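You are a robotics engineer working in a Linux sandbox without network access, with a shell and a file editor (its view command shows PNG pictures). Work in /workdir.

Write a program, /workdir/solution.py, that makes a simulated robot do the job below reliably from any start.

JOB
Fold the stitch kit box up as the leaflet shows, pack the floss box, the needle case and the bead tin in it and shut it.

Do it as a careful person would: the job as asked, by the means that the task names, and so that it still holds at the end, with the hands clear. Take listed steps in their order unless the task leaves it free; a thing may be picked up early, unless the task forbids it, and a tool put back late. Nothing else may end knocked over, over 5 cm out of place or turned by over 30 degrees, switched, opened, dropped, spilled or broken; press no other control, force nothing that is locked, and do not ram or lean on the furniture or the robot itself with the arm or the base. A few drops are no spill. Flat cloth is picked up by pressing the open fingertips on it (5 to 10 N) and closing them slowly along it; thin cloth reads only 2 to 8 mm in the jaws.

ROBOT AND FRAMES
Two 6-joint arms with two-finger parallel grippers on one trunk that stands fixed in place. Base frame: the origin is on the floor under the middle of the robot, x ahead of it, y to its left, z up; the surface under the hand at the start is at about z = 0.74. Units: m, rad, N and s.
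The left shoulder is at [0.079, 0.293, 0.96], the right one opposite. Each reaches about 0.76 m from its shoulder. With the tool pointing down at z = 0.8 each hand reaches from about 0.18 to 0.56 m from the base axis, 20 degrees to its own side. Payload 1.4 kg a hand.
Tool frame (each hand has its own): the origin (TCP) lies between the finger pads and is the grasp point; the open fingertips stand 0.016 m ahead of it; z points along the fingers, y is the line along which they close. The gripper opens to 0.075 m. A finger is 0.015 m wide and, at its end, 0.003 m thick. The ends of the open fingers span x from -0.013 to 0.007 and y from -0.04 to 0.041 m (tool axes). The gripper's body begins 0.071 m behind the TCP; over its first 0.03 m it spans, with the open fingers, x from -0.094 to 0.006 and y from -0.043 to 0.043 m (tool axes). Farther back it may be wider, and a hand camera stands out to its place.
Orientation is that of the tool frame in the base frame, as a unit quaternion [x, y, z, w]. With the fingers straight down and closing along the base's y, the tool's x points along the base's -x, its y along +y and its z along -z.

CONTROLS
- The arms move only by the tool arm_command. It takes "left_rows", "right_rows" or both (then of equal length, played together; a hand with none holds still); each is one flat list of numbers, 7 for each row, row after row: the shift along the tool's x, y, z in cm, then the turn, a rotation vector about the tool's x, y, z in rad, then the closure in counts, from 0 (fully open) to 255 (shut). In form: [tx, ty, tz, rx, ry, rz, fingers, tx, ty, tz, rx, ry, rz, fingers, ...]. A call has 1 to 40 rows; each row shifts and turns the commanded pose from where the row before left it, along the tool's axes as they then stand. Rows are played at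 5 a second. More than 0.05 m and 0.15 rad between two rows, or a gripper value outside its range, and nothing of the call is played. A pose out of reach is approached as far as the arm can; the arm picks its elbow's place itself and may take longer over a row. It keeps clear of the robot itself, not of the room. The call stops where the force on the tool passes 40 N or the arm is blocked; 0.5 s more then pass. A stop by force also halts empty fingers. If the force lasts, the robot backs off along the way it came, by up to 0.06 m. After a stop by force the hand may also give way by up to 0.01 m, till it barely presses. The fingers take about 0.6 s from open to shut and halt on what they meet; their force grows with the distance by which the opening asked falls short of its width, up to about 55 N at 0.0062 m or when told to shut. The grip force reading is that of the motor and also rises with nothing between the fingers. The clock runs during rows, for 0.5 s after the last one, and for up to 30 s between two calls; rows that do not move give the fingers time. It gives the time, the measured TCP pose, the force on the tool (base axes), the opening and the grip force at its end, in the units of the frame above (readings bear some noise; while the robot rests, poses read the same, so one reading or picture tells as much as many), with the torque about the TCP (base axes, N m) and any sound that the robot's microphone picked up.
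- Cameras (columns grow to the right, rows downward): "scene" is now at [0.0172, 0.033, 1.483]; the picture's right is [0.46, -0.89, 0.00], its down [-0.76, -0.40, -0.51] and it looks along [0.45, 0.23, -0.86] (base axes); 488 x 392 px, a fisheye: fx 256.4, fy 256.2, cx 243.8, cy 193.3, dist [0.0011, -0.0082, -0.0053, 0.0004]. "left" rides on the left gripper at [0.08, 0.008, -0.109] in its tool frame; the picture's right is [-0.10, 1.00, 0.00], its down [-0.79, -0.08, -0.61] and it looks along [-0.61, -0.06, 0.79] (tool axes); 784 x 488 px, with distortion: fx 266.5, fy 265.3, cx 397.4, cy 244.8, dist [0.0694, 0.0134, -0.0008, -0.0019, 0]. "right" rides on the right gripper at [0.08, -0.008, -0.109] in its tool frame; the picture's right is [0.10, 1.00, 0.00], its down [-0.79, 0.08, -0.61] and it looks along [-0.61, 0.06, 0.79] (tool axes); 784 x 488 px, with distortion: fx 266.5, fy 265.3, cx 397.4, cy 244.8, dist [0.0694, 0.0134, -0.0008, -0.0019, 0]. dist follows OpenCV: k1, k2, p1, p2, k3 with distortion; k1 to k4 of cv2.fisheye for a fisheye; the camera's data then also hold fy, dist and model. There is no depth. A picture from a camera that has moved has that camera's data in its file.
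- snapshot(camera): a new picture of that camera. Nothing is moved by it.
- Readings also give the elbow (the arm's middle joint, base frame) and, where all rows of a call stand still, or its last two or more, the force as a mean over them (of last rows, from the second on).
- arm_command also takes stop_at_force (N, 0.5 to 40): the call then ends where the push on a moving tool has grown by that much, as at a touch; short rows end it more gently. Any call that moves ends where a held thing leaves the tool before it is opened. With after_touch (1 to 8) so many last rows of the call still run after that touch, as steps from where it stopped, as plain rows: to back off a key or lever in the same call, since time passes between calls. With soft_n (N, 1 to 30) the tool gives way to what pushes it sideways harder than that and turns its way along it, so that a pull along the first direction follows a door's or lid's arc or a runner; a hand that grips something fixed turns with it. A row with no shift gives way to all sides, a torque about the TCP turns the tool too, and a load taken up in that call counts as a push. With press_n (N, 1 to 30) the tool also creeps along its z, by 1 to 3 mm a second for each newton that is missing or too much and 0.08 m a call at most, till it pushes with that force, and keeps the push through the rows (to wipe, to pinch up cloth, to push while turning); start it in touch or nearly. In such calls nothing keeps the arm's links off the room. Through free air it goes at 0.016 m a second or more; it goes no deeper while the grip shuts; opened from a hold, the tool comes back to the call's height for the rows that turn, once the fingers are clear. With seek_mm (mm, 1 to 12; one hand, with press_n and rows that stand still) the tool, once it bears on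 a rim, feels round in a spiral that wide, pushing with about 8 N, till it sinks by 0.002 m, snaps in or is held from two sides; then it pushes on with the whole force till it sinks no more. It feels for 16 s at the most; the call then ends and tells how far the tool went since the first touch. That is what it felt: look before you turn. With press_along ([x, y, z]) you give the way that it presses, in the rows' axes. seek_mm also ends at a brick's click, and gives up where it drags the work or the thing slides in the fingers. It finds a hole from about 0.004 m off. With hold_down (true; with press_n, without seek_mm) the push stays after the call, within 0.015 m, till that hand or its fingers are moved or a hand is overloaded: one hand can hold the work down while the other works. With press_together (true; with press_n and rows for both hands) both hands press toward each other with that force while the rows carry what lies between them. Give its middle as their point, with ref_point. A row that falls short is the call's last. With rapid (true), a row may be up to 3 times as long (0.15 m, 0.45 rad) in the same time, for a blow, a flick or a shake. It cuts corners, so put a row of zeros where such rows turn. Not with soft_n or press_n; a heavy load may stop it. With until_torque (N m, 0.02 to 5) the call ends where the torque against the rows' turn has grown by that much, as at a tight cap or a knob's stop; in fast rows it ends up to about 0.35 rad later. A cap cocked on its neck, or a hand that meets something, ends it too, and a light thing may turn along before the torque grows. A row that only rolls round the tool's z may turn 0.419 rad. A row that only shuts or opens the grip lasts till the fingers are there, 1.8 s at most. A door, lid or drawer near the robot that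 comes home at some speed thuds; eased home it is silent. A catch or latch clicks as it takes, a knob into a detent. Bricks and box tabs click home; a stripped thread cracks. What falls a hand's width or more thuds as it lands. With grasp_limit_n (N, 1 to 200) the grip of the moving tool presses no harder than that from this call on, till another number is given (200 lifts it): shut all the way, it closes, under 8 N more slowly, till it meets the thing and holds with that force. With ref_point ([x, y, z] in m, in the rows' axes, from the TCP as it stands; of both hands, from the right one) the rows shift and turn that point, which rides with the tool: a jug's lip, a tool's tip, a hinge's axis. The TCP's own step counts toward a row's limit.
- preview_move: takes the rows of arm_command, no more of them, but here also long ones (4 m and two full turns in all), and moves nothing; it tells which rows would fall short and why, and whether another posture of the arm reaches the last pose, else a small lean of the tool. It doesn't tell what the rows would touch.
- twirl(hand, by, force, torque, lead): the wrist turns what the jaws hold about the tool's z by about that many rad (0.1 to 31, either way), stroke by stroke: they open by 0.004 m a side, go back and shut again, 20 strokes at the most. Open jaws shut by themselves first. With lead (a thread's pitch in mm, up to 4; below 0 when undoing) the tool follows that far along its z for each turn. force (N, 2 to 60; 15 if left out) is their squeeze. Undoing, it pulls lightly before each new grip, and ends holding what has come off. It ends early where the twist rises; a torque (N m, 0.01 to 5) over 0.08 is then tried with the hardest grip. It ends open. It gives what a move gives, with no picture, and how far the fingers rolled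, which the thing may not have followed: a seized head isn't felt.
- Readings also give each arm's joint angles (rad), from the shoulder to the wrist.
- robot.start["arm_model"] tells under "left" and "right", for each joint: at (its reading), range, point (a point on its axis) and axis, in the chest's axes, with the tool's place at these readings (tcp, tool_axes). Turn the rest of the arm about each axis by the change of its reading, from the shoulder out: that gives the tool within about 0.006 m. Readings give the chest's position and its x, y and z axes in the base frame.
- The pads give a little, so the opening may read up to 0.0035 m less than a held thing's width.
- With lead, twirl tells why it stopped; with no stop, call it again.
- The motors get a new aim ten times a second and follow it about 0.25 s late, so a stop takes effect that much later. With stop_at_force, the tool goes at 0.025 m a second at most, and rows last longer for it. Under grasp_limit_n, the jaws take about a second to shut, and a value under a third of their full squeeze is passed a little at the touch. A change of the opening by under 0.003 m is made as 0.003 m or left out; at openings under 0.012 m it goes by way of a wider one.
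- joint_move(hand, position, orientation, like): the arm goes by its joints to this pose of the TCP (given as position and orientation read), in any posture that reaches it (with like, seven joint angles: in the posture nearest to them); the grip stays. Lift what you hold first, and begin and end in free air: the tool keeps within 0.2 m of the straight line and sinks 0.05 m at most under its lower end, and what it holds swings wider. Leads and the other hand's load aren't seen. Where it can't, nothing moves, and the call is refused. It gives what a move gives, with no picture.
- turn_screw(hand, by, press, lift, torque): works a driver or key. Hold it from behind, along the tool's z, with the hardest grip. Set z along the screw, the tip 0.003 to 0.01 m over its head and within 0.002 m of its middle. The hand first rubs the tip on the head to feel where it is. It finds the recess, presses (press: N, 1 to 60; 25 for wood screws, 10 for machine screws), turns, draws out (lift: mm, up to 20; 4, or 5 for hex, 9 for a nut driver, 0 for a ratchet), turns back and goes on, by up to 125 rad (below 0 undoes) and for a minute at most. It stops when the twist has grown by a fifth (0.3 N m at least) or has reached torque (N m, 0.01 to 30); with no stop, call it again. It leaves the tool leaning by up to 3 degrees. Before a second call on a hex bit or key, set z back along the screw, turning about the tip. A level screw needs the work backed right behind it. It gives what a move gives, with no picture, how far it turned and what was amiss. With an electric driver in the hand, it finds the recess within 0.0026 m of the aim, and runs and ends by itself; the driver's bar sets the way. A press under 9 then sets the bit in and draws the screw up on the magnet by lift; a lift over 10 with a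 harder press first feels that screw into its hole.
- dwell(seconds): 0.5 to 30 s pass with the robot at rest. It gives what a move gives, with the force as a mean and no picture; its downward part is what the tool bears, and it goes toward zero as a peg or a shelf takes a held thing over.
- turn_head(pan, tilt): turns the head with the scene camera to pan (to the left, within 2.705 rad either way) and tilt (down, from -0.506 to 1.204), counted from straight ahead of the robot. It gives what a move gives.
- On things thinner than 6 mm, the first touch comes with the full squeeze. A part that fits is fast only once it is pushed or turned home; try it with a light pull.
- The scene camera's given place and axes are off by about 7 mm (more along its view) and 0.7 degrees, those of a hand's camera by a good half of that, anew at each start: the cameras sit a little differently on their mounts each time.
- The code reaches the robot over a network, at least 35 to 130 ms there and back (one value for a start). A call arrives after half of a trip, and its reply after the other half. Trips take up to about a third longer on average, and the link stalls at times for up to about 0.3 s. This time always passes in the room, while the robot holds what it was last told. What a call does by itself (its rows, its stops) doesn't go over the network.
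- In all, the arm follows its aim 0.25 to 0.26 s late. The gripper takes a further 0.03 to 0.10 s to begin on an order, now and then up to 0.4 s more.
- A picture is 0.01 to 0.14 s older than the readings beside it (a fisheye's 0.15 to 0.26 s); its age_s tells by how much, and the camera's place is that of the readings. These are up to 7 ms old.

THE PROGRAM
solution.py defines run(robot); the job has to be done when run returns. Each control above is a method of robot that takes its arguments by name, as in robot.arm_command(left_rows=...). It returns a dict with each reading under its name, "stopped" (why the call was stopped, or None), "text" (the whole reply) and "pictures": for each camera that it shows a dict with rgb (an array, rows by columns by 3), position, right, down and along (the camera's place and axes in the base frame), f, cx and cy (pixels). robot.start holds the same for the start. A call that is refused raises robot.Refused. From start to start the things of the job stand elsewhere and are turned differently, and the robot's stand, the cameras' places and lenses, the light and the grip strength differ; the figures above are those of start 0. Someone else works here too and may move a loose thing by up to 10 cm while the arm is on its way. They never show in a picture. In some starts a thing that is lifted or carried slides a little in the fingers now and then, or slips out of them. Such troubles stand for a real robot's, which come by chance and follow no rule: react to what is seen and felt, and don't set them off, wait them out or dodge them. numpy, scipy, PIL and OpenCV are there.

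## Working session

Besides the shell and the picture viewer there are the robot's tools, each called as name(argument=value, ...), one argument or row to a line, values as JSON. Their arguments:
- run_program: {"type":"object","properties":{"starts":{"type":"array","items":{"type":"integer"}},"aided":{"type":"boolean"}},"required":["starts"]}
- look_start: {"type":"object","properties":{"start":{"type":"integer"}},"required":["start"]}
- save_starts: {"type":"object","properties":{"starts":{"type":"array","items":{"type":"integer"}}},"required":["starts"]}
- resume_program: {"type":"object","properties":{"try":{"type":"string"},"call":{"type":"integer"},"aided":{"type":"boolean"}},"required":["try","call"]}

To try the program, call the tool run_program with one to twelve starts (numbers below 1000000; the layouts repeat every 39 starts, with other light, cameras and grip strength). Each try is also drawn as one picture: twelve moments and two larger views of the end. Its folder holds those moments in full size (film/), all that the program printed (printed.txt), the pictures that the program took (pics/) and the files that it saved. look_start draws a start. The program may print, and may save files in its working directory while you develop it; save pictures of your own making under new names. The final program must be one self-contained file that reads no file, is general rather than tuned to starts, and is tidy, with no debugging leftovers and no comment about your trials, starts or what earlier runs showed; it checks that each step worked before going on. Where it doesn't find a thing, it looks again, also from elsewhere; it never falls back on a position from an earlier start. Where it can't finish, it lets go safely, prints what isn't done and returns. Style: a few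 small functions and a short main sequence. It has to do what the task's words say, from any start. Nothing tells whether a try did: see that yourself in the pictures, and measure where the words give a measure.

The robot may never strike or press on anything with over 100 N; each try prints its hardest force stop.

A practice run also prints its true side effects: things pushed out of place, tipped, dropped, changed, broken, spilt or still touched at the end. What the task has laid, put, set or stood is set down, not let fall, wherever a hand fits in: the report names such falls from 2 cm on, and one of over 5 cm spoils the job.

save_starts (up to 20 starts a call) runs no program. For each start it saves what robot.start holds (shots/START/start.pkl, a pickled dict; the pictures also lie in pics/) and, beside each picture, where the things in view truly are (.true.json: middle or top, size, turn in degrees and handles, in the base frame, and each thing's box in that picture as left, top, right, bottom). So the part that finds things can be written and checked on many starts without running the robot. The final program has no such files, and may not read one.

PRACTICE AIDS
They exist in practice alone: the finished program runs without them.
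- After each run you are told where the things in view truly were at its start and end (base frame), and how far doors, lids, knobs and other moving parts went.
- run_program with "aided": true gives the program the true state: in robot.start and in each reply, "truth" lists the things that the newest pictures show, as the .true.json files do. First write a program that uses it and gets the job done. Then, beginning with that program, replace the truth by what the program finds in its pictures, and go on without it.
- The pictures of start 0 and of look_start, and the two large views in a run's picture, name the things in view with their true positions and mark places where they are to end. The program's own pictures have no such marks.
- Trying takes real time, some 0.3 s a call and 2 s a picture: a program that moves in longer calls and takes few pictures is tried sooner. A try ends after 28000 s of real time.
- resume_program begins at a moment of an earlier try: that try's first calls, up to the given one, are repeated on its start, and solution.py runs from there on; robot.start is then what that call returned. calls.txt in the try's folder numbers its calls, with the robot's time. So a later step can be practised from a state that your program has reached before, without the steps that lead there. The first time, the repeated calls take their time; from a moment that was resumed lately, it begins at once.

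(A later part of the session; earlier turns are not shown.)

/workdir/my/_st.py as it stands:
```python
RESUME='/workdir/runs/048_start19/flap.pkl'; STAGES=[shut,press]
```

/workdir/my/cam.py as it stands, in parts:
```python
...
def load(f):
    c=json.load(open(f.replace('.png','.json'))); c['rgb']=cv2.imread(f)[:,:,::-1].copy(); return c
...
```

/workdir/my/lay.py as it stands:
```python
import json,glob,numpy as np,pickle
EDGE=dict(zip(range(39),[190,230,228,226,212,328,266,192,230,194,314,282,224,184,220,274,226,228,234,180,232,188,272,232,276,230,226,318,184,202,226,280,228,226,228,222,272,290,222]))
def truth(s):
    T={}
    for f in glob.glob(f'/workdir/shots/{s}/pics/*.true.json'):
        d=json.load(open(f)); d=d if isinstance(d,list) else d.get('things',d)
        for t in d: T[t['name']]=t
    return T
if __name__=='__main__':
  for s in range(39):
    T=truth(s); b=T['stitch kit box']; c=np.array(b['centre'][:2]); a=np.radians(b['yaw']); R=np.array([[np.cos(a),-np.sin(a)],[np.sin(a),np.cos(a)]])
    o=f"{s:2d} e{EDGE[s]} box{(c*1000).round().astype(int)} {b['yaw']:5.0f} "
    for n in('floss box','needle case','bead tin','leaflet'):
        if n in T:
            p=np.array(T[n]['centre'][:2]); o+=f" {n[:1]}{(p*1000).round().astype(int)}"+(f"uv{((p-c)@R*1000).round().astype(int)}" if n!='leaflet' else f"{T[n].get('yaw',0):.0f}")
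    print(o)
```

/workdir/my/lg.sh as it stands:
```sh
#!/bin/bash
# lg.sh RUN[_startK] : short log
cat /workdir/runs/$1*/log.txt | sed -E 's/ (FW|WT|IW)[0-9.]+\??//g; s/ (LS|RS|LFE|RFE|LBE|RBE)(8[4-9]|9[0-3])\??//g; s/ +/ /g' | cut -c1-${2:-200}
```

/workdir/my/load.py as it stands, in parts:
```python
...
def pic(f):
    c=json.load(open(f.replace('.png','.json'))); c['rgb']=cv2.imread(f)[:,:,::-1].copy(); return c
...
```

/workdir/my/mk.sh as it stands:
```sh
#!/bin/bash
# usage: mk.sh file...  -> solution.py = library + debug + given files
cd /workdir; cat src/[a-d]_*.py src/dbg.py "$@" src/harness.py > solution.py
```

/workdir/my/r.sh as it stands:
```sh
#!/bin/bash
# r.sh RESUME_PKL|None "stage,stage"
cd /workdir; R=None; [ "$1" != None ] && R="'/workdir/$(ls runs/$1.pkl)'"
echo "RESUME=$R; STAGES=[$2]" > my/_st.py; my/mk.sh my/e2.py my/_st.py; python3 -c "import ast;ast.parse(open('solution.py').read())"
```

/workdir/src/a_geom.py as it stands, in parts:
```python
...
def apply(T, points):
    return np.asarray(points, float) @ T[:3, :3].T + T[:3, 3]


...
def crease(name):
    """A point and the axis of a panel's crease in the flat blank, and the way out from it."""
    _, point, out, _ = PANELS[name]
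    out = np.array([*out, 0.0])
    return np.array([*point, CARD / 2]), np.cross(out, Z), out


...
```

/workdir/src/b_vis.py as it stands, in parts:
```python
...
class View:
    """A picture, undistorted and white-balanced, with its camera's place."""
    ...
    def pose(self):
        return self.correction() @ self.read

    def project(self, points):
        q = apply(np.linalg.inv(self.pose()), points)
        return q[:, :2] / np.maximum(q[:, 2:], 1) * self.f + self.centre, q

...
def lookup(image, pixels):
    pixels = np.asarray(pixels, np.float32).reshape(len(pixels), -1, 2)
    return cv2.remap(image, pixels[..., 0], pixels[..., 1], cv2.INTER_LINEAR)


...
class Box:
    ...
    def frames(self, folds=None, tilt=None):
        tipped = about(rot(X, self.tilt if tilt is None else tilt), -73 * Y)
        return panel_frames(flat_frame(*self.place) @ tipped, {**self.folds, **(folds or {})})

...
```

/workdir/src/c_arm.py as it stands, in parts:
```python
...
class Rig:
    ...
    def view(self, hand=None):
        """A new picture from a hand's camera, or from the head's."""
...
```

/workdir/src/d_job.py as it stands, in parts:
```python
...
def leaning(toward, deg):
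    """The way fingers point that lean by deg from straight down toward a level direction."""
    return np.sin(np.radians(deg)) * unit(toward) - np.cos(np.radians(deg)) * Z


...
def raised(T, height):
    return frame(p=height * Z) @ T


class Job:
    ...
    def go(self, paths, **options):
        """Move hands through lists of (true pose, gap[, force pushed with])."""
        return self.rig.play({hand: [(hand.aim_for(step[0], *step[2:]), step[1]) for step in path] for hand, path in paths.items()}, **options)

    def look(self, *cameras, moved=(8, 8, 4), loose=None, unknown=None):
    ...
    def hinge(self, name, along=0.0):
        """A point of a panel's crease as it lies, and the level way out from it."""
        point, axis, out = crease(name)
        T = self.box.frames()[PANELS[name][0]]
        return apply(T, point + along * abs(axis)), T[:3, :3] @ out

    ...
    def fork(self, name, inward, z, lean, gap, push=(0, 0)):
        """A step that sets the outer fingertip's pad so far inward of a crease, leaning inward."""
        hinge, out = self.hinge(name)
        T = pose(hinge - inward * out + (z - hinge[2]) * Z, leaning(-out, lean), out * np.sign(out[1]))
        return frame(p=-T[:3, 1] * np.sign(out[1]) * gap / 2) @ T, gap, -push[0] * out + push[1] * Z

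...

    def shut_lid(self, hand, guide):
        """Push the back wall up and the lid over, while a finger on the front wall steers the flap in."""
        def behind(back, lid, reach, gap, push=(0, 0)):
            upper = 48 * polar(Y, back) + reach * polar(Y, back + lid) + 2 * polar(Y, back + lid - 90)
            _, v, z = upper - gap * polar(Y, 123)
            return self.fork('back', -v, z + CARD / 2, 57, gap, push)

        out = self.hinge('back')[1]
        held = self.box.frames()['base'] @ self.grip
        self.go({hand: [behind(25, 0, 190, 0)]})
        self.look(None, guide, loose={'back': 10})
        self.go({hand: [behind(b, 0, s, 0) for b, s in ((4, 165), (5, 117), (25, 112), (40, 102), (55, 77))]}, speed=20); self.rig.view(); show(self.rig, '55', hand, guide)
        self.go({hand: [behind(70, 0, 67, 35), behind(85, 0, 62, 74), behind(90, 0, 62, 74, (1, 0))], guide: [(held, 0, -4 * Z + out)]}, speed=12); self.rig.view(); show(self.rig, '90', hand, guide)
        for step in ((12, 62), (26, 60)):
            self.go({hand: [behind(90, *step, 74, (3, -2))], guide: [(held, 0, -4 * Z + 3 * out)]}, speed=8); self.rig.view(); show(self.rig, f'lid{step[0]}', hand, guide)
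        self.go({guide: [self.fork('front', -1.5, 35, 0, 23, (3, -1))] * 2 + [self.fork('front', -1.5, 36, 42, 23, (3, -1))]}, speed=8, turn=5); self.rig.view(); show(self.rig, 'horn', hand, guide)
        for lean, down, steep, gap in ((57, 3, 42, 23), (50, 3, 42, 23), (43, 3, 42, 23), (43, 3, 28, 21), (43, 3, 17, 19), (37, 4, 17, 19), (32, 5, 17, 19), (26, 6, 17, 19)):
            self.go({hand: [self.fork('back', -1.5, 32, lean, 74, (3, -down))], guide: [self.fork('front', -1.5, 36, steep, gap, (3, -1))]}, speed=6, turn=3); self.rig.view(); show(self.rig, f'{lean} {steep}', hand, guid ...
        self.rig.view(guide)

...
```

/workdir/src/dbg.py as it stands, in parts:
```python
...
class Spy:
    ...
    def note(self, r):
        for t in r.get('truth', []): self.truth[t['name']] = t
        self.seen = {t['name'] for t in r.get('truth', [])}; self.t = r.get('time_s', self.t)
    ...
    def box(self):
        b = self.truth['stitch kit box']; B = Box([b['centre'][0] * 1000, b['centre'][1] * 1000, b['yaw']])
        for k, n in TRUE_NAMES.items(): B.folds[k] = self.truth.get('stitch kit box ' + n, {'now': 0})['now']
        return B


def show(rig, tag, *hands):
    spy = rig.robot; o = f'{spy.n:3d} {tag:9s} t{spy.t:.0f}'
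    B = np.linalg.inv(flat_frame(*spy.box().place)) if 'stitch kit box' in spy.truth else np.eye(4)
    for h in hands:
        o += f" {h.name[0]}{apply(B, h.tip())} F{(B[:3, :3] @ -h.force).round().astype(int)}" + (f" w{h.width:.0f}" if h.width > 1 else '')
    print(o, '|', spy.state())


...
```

```bash
cd /workdir; my/lg.sh 051 | tail -n +10; ls runs/051_start19/pics | grep png | tail -14 | tr '\n' ' '
```

```text
250 horn t450 l[-0.9 64.1 74. ] F[ 1 -2 -1] w74 r[ 0.7 -65.3 38.7] F[1 0 1] w23 | box[401. -11. 7.] 5 t3 BW90 LID20 FL73? LLW92 RLW90
252 57 42 t452 l[ 0.6 54.1 58.1] F[ 2 -3 -3] w74 r[ 0.9 -63.7 38.7] F[-1 2 0] w23 | box[400. -13. 3.] 6 t1 BW90 LID38 FL73 LLW92 RLW90
254 50 42 t453 l[ 0.4 50.7 53. ] F[-5 -1 2] w74 r[ 0.9 -63.7 38.7] F[ 0 0 -1] w23 | box[400. -13. 2.] 6 t0 BW90 LID49 FL73 LLW92 RLW90
256 43 42 t455 l[-0. 48.5 49.7] F[ 1 -4 -1] w74 r[ 0.9 -63.8 38.7] F[0 1 1] w23 | box[400. -13. 2.] 6 t0 BW90 LID58 FL72 LLW92 RLW90
258 43 28 t457 l[ 0.8 47.9 51.8] F[ 1 -2 -1] w74 r[ 0.9 -64.6 33.8] F[-6 1 3] w22 | box[399. -14. 1.] 7 t0 BW90 LID56 FL91 LLW92 RLW90
260 43 17 t459 l[ 0.8 47.7 52.2] F[ 1 -3 -1] w74 r[ 0.9 -64.5 33.2] F[-7 2 -1] w19 | box[399. -14. 1.] 7 t0 BW90 LID56 FL105 LLW92 RLW90
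262 37 17 t460 l[ 0.7 47. 48.8] F[ 2 -3 -3] w74 r[ 1. -65.3 32.5] F[-1 2 1] w19 | box[399. -14. 1.] 7 t0 BW90 LID62 FL108 LLW92 RLW90
264 32 17 t461 l[-0.4 48.8 48.9] F[ 3 -6 -4] w74 r[ 0.2 -64.7 32.4] F[-1 4 2] w19 | box[400. -15. 1.] 7 t0 BW90 LID66 FL109 LLW92 RLW90
266 26 17 t462 l[ 0.1 50.5 51.4] F[ 7 -10 -8] w74 r[ 0.9 -66.3 31.6] F[-1 4 1] w19 | box[400. -16. 1.] 7 t0 BW90 LID66 FL108 LLW92 RLW90
##### shut call 267 t462 None box[400. -16. 1.] 7 t0 BW90 LID66 FL108 LLW92 RLW90
===== press
269 out t465 l[ 1.1 50.1 44.2] F[ 2 -1 -4] w74 r[ -0.2 -83.2 67.2] F[3 0 0] w19 | box[401. -20. 1.] 7 t0 BW90 LID74 FL73 LLW92 RLW90
271 down t467 l[ 0.3 52.5 39.2] F[ 6 -7 -9] w74 r[ -1. -76. 67.4] F[-3 0 0] w19 | box[404. -27. 1.] 6 t0 BW90 LID84 FL44 LLW92 RLW90
274 press0 t470 l[ 0.3 52.3 38.9] F[ 2 -3 -6] w74 r[ 0.3 -36.2 57.6] F[-2 0 -2] | box[404. -27. 1.] 6 t0 BW90 LID85 FL40 LLW92 RLW90
276 press8 t473 l[ 0.5 52.7 36.6] F[ 1 -2 -6] w74 r[ 0.2 -37. 51.2] F[ 0 1 -10] | box[404. -27. 1.] 6 t0 BW90 LID89 FL7 LLW92 RLW90
278 press16 t475 l[ 0.3 54.4 32.8] F[ 1 0 -5] w74 r[ 0.1 -36.7 40.8] F[ 1 0 -13] | box[404. -27. 1.] 6 t0 BW88 LID96 FL-70 LLW92 RLW90
280 left off t477 r[ 0.4 -37. 40.4] F[ -1 0 -15] | box[404. -27. 1.] 6 t0 BW88 LID96 FL-70 LLW92 RLW90
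282 off t480 r[ -1.5 -31.5 94.9] F[0 0 2] | box[403. -32. 1.] 6 t0 BW85 LID73 FL-16 LLW92 RLW90
284 later t486 r[ -1.4 -31.2 94.9] F[0 0 1] | box[403. -32. 1.] 6 t0 BW85 LID72 FL-16 LLW92 RLW90
##### press call 284 t486 None box[403. -32. 1.] 6 t0 BW85 LID72 FL-16 LLW92 RLW90
307_scene.png 309_scene.png 311_scene.png 313_scene.png 315_scene.png 316_right.png 318_scene.png 320_scene.png 323_scene.png 325_scene.png 327_scene.png 329_scene.png 331_scene.png 333_scene.png 
```

```bash
cd /workdir; python3 - <<'E'
import cv2,numpy as np
a=cv2.rotate(cv2.imread('runs/051_start19/pics/316_right.png'),cv2.ROTATE_180)
a=np.clip(255*(a/255.)**0.6,0,255).astype(np.uint8)
cv2.imwrite('my/a.png',cv2.resize(a[30:400,150:600],None,fx=2,fy=2,interpolation=cv2.INTER_CUBIC))
E
```

```text
(no output)
```

View /workdir/my/a.png

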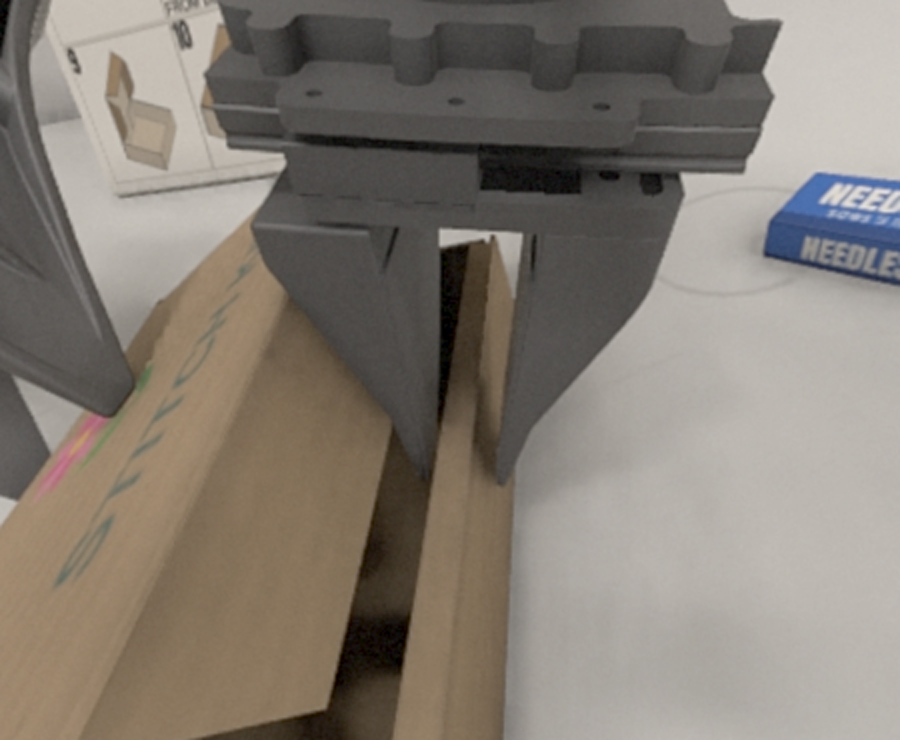

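```bash
cd /workdir; python3 - <<'E'
p='/workdir/src/d_job.py'; s=open(p).read()
a=s.index("    def shut_lid")
s=s[:a]+'''    def on_lid(self, back, lid, reach, press=0, forward=0):
        """A step that sets the shut fingertips on the outside of the lid, so far from its crease."""
        T = self.box.frames({'back': back, 'lid': lid})['lid']
        out = self.hinge('back')[1]
        return pose(apply(T, (0, 119.6 + reach, -1)), leaning(-out, np.interp(lid, (20, 70), (57, 25))), out), 0, press * T[:3, 2] - forward * out

    def shut_lid(self, hand, guide):
        """Push the back wall up and the lid over, while a finger on the front wall steers the flap in."""
        out = self.hinge('back')[1]
        held = self.box.frames()['base'] @ self.grip
        self.go({hand: [self.on_lid(25, 0, 190)]})
        self.look(None, guide, loose={'back': 10})
        self.go({hand: [self.on_lid(b, 0, s) for b, s in ((4, 165), (5, 117), (25, 112), (40, 102), (55, 85))]}, speed=20); self.rig.view(); show(self.rig, '55', hand, guide)
        self.go({hand: [self.on_lid(70, 0, 82), self.on_lid(90, 0, 82, 1), self.on_lid(90, 12, 82, 2), self.on_lid(90, 24, 80, 2.5)], guide: [(held, 0, -4 * Z + out)]}, speed=12); self.rig.view(); show(self.rig, 'lid24', hand, guide)
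        self.go({guide: [self.fork('front', -1.5, 35, 0, 23, (2, -1))] * 2 + [self.fork('front', -1.5, 36, 42, 23, (2, -1))]}, speed=8, turn=5); self.rig.view(); show(self.rig, 'horn', hand, guide)
        for lid, press, steep, gap in ((40, 2.5, 42, 23), (56, 2.5, 42, 23), (56, 2.5, 17, 19), (66, 5, 17, 19), (76, 7, 17, 19), (78, 10, 17, 19)):
            self.go({hand: [self.on_lid(90, lid, 80, press, 2 * (lid > 50))], guide: [self.fork('front', -1.5, 37, steep, gap, (2, -1))]}, speed=6, turn=3); self.rig.view(); show(self.rig, f'{lid} {steep}', hand, guide)
        self.rig.view(guide)

    def press_lid(self, hand, guide):
        self.go({guide: [self.fork('front', -3, 38, 17, 19), self.fork('front', -10, 62, 17, 19), self.fork('front', -30, 75, 25, 19)], hand: [self.on_lid(90, 80, 80, 7, 1)]}, speed=8); self.rig.view(); show(self.rig, 'out', hand, guide)
        for force in (8, 14, 20):
            self.go({hand: [self.on_lid(90, 90, 80, force, 1)]}, speed=5, wait=1); self.rig.view(); show(self.rig, f'press{force}', hand)
        self.go({hand: [self.on_lid(90, 90, 80), (raised(self.on_lid(90, 90, 80)[0], 60), 0)]}, speed=10); self.rig.view(); show(self.rig, 'off', hand)
        self.rig.note(self.rig.robot.dwell(seconds=5)); self.rig.view(); show(self.rig, 'later', guide)
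'''
open(p,'w').write(s)
E
my/r.sh 048_start19/flap shut,press
```

```text
(no output)
```

resume_program(
  try="048_start19",
  call=231,
  aided=true,
)

```text
start 19: the program ran to its end; ended at 480 s after 40 calls; force stops 0; side effects: none; picture: runs/052_start19/film.png
truly, at the start (base frame, m): stitch kit box middle [0.433, 0.048, 0.741], turned -1.0 degrees; floss box middle [0.342, -0.232, 0.75], turned 161.0 degrees; stitch kit box inside top [0.433, 0.05, 0.743], turned -1.0 degrees; needle case middle [0.529, -0.203, 0.748], turned -123.0 degrees; bead tin middle [0.316, -0.334, 0.749], turned -19.0 degrees; stitch kit box left side middle [0.322, 0.049, 0.741], turned to 0.0 degrees (shut 90.0, open 0.0); stitch kit box left front ear middle [0.321, -0.049, 0.741], turned to -0.0 degrees (shut 90.0, open 0.0); stitch kit box left back ear middle [0.323, 0.144, 0.741], turned to 0.0 degrees (shut 90.0, open 0.0); stitch kit box front wall middle [0.432, -0.048, 0.741], turned to -0.0 degrees (shut 90.0, open 0.0); stitch kit box wall top middle [0.432, -0.075, 0.741], turned to -0.0 degrees (shut 90.0, open 0.0); stitch kit box back wall middle [0.434, 0.144, 0.741], turned to -0.0 degrees (shut 90.0, open 0.0); stitch kit box inner wall middle [0.432, -0.102, 0.741], turned to 0.0 degrees (shut 90.0, open 0.0); stitch kit box left lid wing middle [0.334, 0.238, 0.741], turned to 0.0 degrees (shut 90.0, open 0.0); stitch kit box lid middle [0.435, 0.234, 0.741], turned to 0.0 degrees (shut 90.0, open 0.0); stitch kit box right side middle [0.544, 0.047, 0.741], turned to 0.0 degrees (shut 90.0, open 0.0); stitch kit box right front ear middle [0.543, -0.051, 0.741], turned to -0.0 degrees (shut 90.0, open 0.0)
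truly, at the end (base frame, m): stitch kit box middle [0.402, -0.02, 0.741], turned 6.0 degrees; floss box middle [0.342, -0.232, 0.75], turned 161.0 degrees; stitch kit box inside top [0.402, -0.018, 0.743], turned 6.0 degrees; needle case middle [0.529, -0.203, 0.748], turned -123.0 degrees; bead tin middle [0.316, -0.334, 0.749], turned -19.0 degrees; stitch kit box wall top middle [0.41, -0.088, 0.79], turned to 84.2 degrees (shut 90.0, open 0.0); stitch kit box front wall middle [0.41, -0.091, 0.766], turned to 89.4 degrees (shut 90.0, open 0.0); stitch kit box inner wall middle [0.41, -0.084, 0.767], turned to 94.9 degrees (shut 90.0, open 0.0); stitch kit box lid flap middle [0.409, -0.079, 0.765], turned to 85.3 degrees (shut 90.0, open 0.0); stitch kit box lid middle [0.402, -0.013, 0.787], turned to 94.5 degrees (shut 90.0, open 0.0); stitch kit box left front ear middle [0.353, -0.094, 0.765], turned to 89.6 degrees (shut 90.0, open 0.0); stitch kit box back wall middle [0.394, 0.053, 0.766], turned to 87.5 degrees (shut 90.0, open 0.0); stitch kit box right lid wing middle [0.483, -0.006, 0.769], turned to 89.9 degrees (shut 90.0, open 0.0); stitch kit box left lid wing middle [0.321, -0.024, 0.769], turned to 91.7 degrees (shut 90.0, open 0.0); stitch kit box right side middle [0.489, -0.01, 0.766], turned to 89.7 degrees (shut 90.0, open 0.0); stitch kit box right back ear middle [0.454, 0.055, 0.766], turned to 89.4 degrees (shut 90.0, open 0.0)
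truly, parts that move: stitch kit box left side turns from 90 (shut) to 0 (open) degrees: 0 at the start, 0 to 90.5 on the way, 90.4 at the end; stitch kit box left front ear turns from 90 (shut) to 0 (open) degrees: -0 at the start, -0 to 89.7 on the way, 89.6 at the end; stitch kit box left back ear turns from 90 (shut) to 0 (open) degrees: 0 at the start, 0 to 90.1 on the way, 90 at the end; stitch kit box front wall turns from 90 (shut) to 0 (open) degrees: -0 at the start, -0 to 90.1 on the way, 89.4 at the end; stitch kit box wall top turns from 90 (shut) to 0 (open) degrees: -0 at the start, -0 to 86 on the way, 84.2 at the end; stitch kit box back wall turns from 90 (shut) to 0 (open) degrees: -0 at the start, -0 to 90.6 on the way, 87.5 at the end; stitch kit box inner wall turns from 90 (shut) to 0 (open) degrees: 0 at the start, 0 to 95.4 on the way, 94.9 at the end; stitch kit box left lid wing turns from 90 (shut) to 0 (open) degrees: 0 at the start, 0 to 92.1 on the way, 91.7 at the end
```

```bash
cd /workdir; my/lg.sh 052 | tail -n +6; ls runs/052_start19/pics | grep png | tail -14 | tr '\n' ' '
```

```text
242 55 t443 l[ 2.4 151. 107.9] F[-1 -1 0] r[ 0.1 -72.6 33.4] F[-1 -1 1] w9 | box[401. -12. 2.] 7 t0 BW48 LID9 FL73 LLW92 RLW90
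244 lid24 t446 l[ -0.8 40. 125. ] F[ 3 -3 0] r[ -0.1 -71.7 33. ] F[-3 0 -5] w9 | box[401. -12. 2.] 7 t1 BW90 LID20 FL73 LLW92 RLW90
246 horn t449 l[ 0.8 36.7 124.9] F[ 2 -3 -2] r[ 0.6 -69.4 39.5] F[-2 0 1] w23 | box[399. -9. 11.] 7 t8 BW90 LID15 FL73 LLW92 RLW90
248 40 42 t451 l[ -0.7 18. 113.2] F[ 3 -3 -1] r[ -0.2 -68.9 39.2] F[4 2 0] w23 | box[402. -9. 12.] 5 t8 BW90 LID35 FL73 LLW92 RLW90
250 56 42 t453 l[ -1.2 7.4 100.3] F[ 3 -6 -2] r[ 1. -68.4 39.3] F[1 3 0] w23 | box[404. -13. 11.] 4 t8 BW91 LID50 FL68 LLW92 RLW90
252 56 17 t456 l[-0.7 13.8 99.6] F[ 3 -5 -2] r[ -0.4 -67.5 31.6] F[3 4 2] w17 | box[404. -20. 7.] 6 t4 BW90 LID47 FL106 LLW92 RLW90
254 66 17 t458 l[-0.4 7.5 80.4] F[ 3 -5 -4] r[ -1.6 -64.8 31.7] F[ 2 3 -1] w19 | box[403. -22. 1.] 7 t0 BW90 LID62 FL110 LLW92 RLW90
256 76 17 t459 l[ 0. 5.5 74.7] F[ 6 -8 -8] r[ -1.6 -68.1 31. ] F[-2 4 1] w19 | box[403. -22. 1.] 7 t0 BW90 LID67 FL106 LLW92 RLW90
258 78 17 t461 l[-0.3 5.4 57. ] F[ 6 -6 -6] r[ -2.9 -69.6 30.6] F[0 3 1] w19 | box[404. -21. 1.] 7 t0 BW87 LID85 FL101 LLW92 RLW90
##### shut call 259 t461 None box[404. -21. 1.] 7 t0 BW87 LID85 FL101 LLW92 RLW90
===== press
261 out t464 l[ 0.3 4.4 56.3] F[-1 -1 -4] r[ -0.1 -86.9 74. ] F[-1 0 1] w19 | box[403. -21. 1.] 6 t0 BW87 LID86 FL92 LLW92 RLW90
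263 press8 t466 l[ 0.2 4. 42.8] F[ 1 -1 -6] | box[403. -19. 1.] 6 t0 BW88 LID95 FL85 LLW92 RLW90
265 press14 t468 l[ 0.1 4.6 41.5] F[ 3 -2 -13] | box[403. -19. 1.] 6 t0 BW88 LID95 FL85 LLW92 RLW90
267 press20 t470 l[ 0.1 5.2 40.7] F[ 2 -2 -19] | box[403. -19. 1.] 6 t0 BW88 LID94 FL86 LLW92 RLW90
269 off t474 l[ 1.1 -0.8 107.2] F[0 0 1] | box[402. -20. 1.] 6 t0 BW88 LID94 FL85 LLW92 RLW90
271 later t480 r[ 0.9 -88.2 74.3] F[-2 0 0] w19 | box[402. -20. 1.] 6 t0 BW88 LID94 FL85 LLW92 RLW90
##### press call 271 t480 None box[402. -20. 1.] 6 t0 BW88 LID94 FL85 LLW92 RLW90
295_scene.png 297_scene.png 299_scene.png 301_scene.png 303_scene.png 305_scene.png 307_scene.png 308_right.png 310_scene.png 312_scene.png 314_scene.png 316_scene.png 318_scene.png 320_scene.png 
```

```bash
cd /workdir; cat my/load.py; python3 - <<'E'
import sys; sys.path.insert(0,'my')
from lay import *
for s in range(39):
    T=truth(s); b=T['stitch kit box']
    o=f"{s:2d} e{EDGE[s]} b{b['centre'][0]*1000:.0f},{b['centre'][1]*1000:.0f},{b['yaw']:.0f}"
    for n in('floss box','needle case','bead tin'):
        if n in T:
            p=np.array(T[n]['centre'][:2])*1000; d=min(np.hypot(p[0]-60,p[1]+300),np.hypot(p[0]-60,p[1]-300))
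            o+=f" {n[0]}{p[0]:.0f},{p[1]:.0f}"+(f"!{d:.0f}" if d>480 else '')
        else: o+=f' {n[0]}?'
    print(o, [k for k in T if not k.startswith(('stitch','floss','needle','bead'))] or '')
E
```

```text
import json,glob,pickle,sys,time
for _f in ('a_geom','b_vis','dbg'): exec(open(f'/workdir/src/{_f}.py').read())
sys.path.insert(0,'/workdir/my')
import lay
def pic(f):
    c=json.load(open(f.replace('.png','.json'))); c['rgb']=cv2.imread(f)[:,:,::-1].copy(); return c
def grid(ims,cols=2,w=784):
    ims=[cv2.resize(i,(w,int(w*488/784)),interpolation=cv2.INTER_AREA) for i in ims]
    while len(ims)%cols: ims.append(ims[0]*0)
    cv2.imwrite('/workdir/my/a.png',np.vstack([np.hstack(ims[i:i+cols]) for i in range(0,len(ims),cols)]))
 0 e190 b400,207,4 f424,-243 n500,-41!511 b310,-41 
 1 e230 b372,85,-22 f577,-222!523 n286,-151 b451,-123 
 2 e228 b344,82,1 f550,-66!543 n501,-220 b312,-303 
 3 e226 b391,101,-38 f485,-161 n320,-216 b400,-180 
 4 e212 b436,48,-1 f277,-214 n373,-355 b365,-244 
 5 e328 b474,173,39 f518,-90!504 n690,23!688 b361,-33 
 6 e266 b471,145,24 f636,-158!593 n434,-105 b342,-144 
 7 e192 b418,210,6 f633,-119!601 n318,-102 b391,-194 
 8 e230 b447,-24,36 f490,-265 n280,-359 b319,-206 
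 9 e194 b367,91,5 f341,-247 n264,-377 b438,-185 
10 e314 b488,161,20 f420,-67 n658,4!667 b672,-85!649 
11 e282 b509,22,27 f452,-234 n637,-171!591 b351,-145 
12 e224 b363,211,22 f503,-19!525 n366,-115 b637,-164!593 
13 e184 b438,245,-20 f462,-70 n372,-24 b249,-107 
14 e220 b393,156,26 f517,-236 n353,-98 b496,-156 
15 e274 b428,12,-12 f314,-220 n446,-365 b522,-304 
16 e226 b462,213,-24 f570,-56!565 n449,-35 b320,-9 
17 e228 b440,143,8 f488,-224 n460,-94 b613,-78!596 
18 e234 b448,201,16 f516,-163 n463,-30!485 b354,-32 
19 e180 b433,48,-1 f342,-232 n529,-203 b316,-334 
20 e232 b450,145,-14 f421,-183 n438,-327 b568,-167!525 
21 e188 b363,151,161 f555,-205!504 n439,-165 b285,-236 
22 e272 b513,205,26 f565,-49!564 n343,-73 b371,-221 
23 e232 b386,-4,-24 f481,-320 n355,-272 b571,-189!523 
24 e276 b443,183,43 f625,-120!593 n496,-91!484 b435,-248 
25 e230 b412,194,-150 f589,-162!547 n301,-124 b313,-21 
26 e226 b390,34,-1 f516,-209 n390,-197 b410,-298 
27 e318 b454,148,4 f590,-75!576 n372,-95 b465,-136 
28 e184 b363,304,-178 f354,-146 n633,-51!625 b376,-31 
29 e202 b350,64,-142 f269,-297 n456,-246 b281,-165 
30 e226 b438,141,-8 f599,-104!574 n396,-176 b595,-220!541 
31 e280 b480,60,19 f587,-350!529 n515,-200 b402,-189 
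32 e228 b417,144,-38 f501,-234 n401,-206 b390,-119 
33 e226 b405,108,-25 f542,-70!534 n444,-215 b282,-113 
34 e228 b414,286,-1 f624,-72!608 n372,-207 b490,59!493 
35 e222 b425,194,-22 f523,-47!528 n632,-23!636 b443,-39 
36 e272 b515,222,-10 f470,-132 n436,-21 b320,-30 
37 e290 b498,76,15 f533,-292 n345,-235 b377,-118 
38 e222 b498,37,7 f507,-214 n295,-190 b403,-211 
```

```bash
cd /workdir; cat > my/plan.py <<'E'
exec(open('my/load.py').read())
ims=[]
for s in map(int,sys.argv[1:]):
    v=View(pic(f'shots/{s}/pics/000_scene.png'))
    xs,ys=np.arange(850,100,-3.),np.arange(450,-700,-3.)
    P=np.array([(x,y,0) for x in xs for y in ys]); px=v.project(P)[0].reshape(len(xs),-1,2)
    im=np.clip(lookup(v.rgb,px)[:,:,::-1]*210,0,255).astype(np.uint8).copy()
    cv2.rectangle(im,(int((450+265)/3),int((850-520)/3)),(int((450+350)/3),int((850-290)/3)),(0,0,255),1)
    cv2.putText(im,str(s),(5,18),0,0.6,(0,255,255),2); ims.append(im)
while len(ims)%4: ims.append(ims[0]*0)
cv2.imwrite('my/a.png',np.vstack([np.hstack(ims[i:i+4]) for i in range(0,len(ims),4)]))
E
python3 my/plan.py 0 1 2 3 5 8 10 13 15 21 23 25 27 28 29 31
```

```text
(no output)
```

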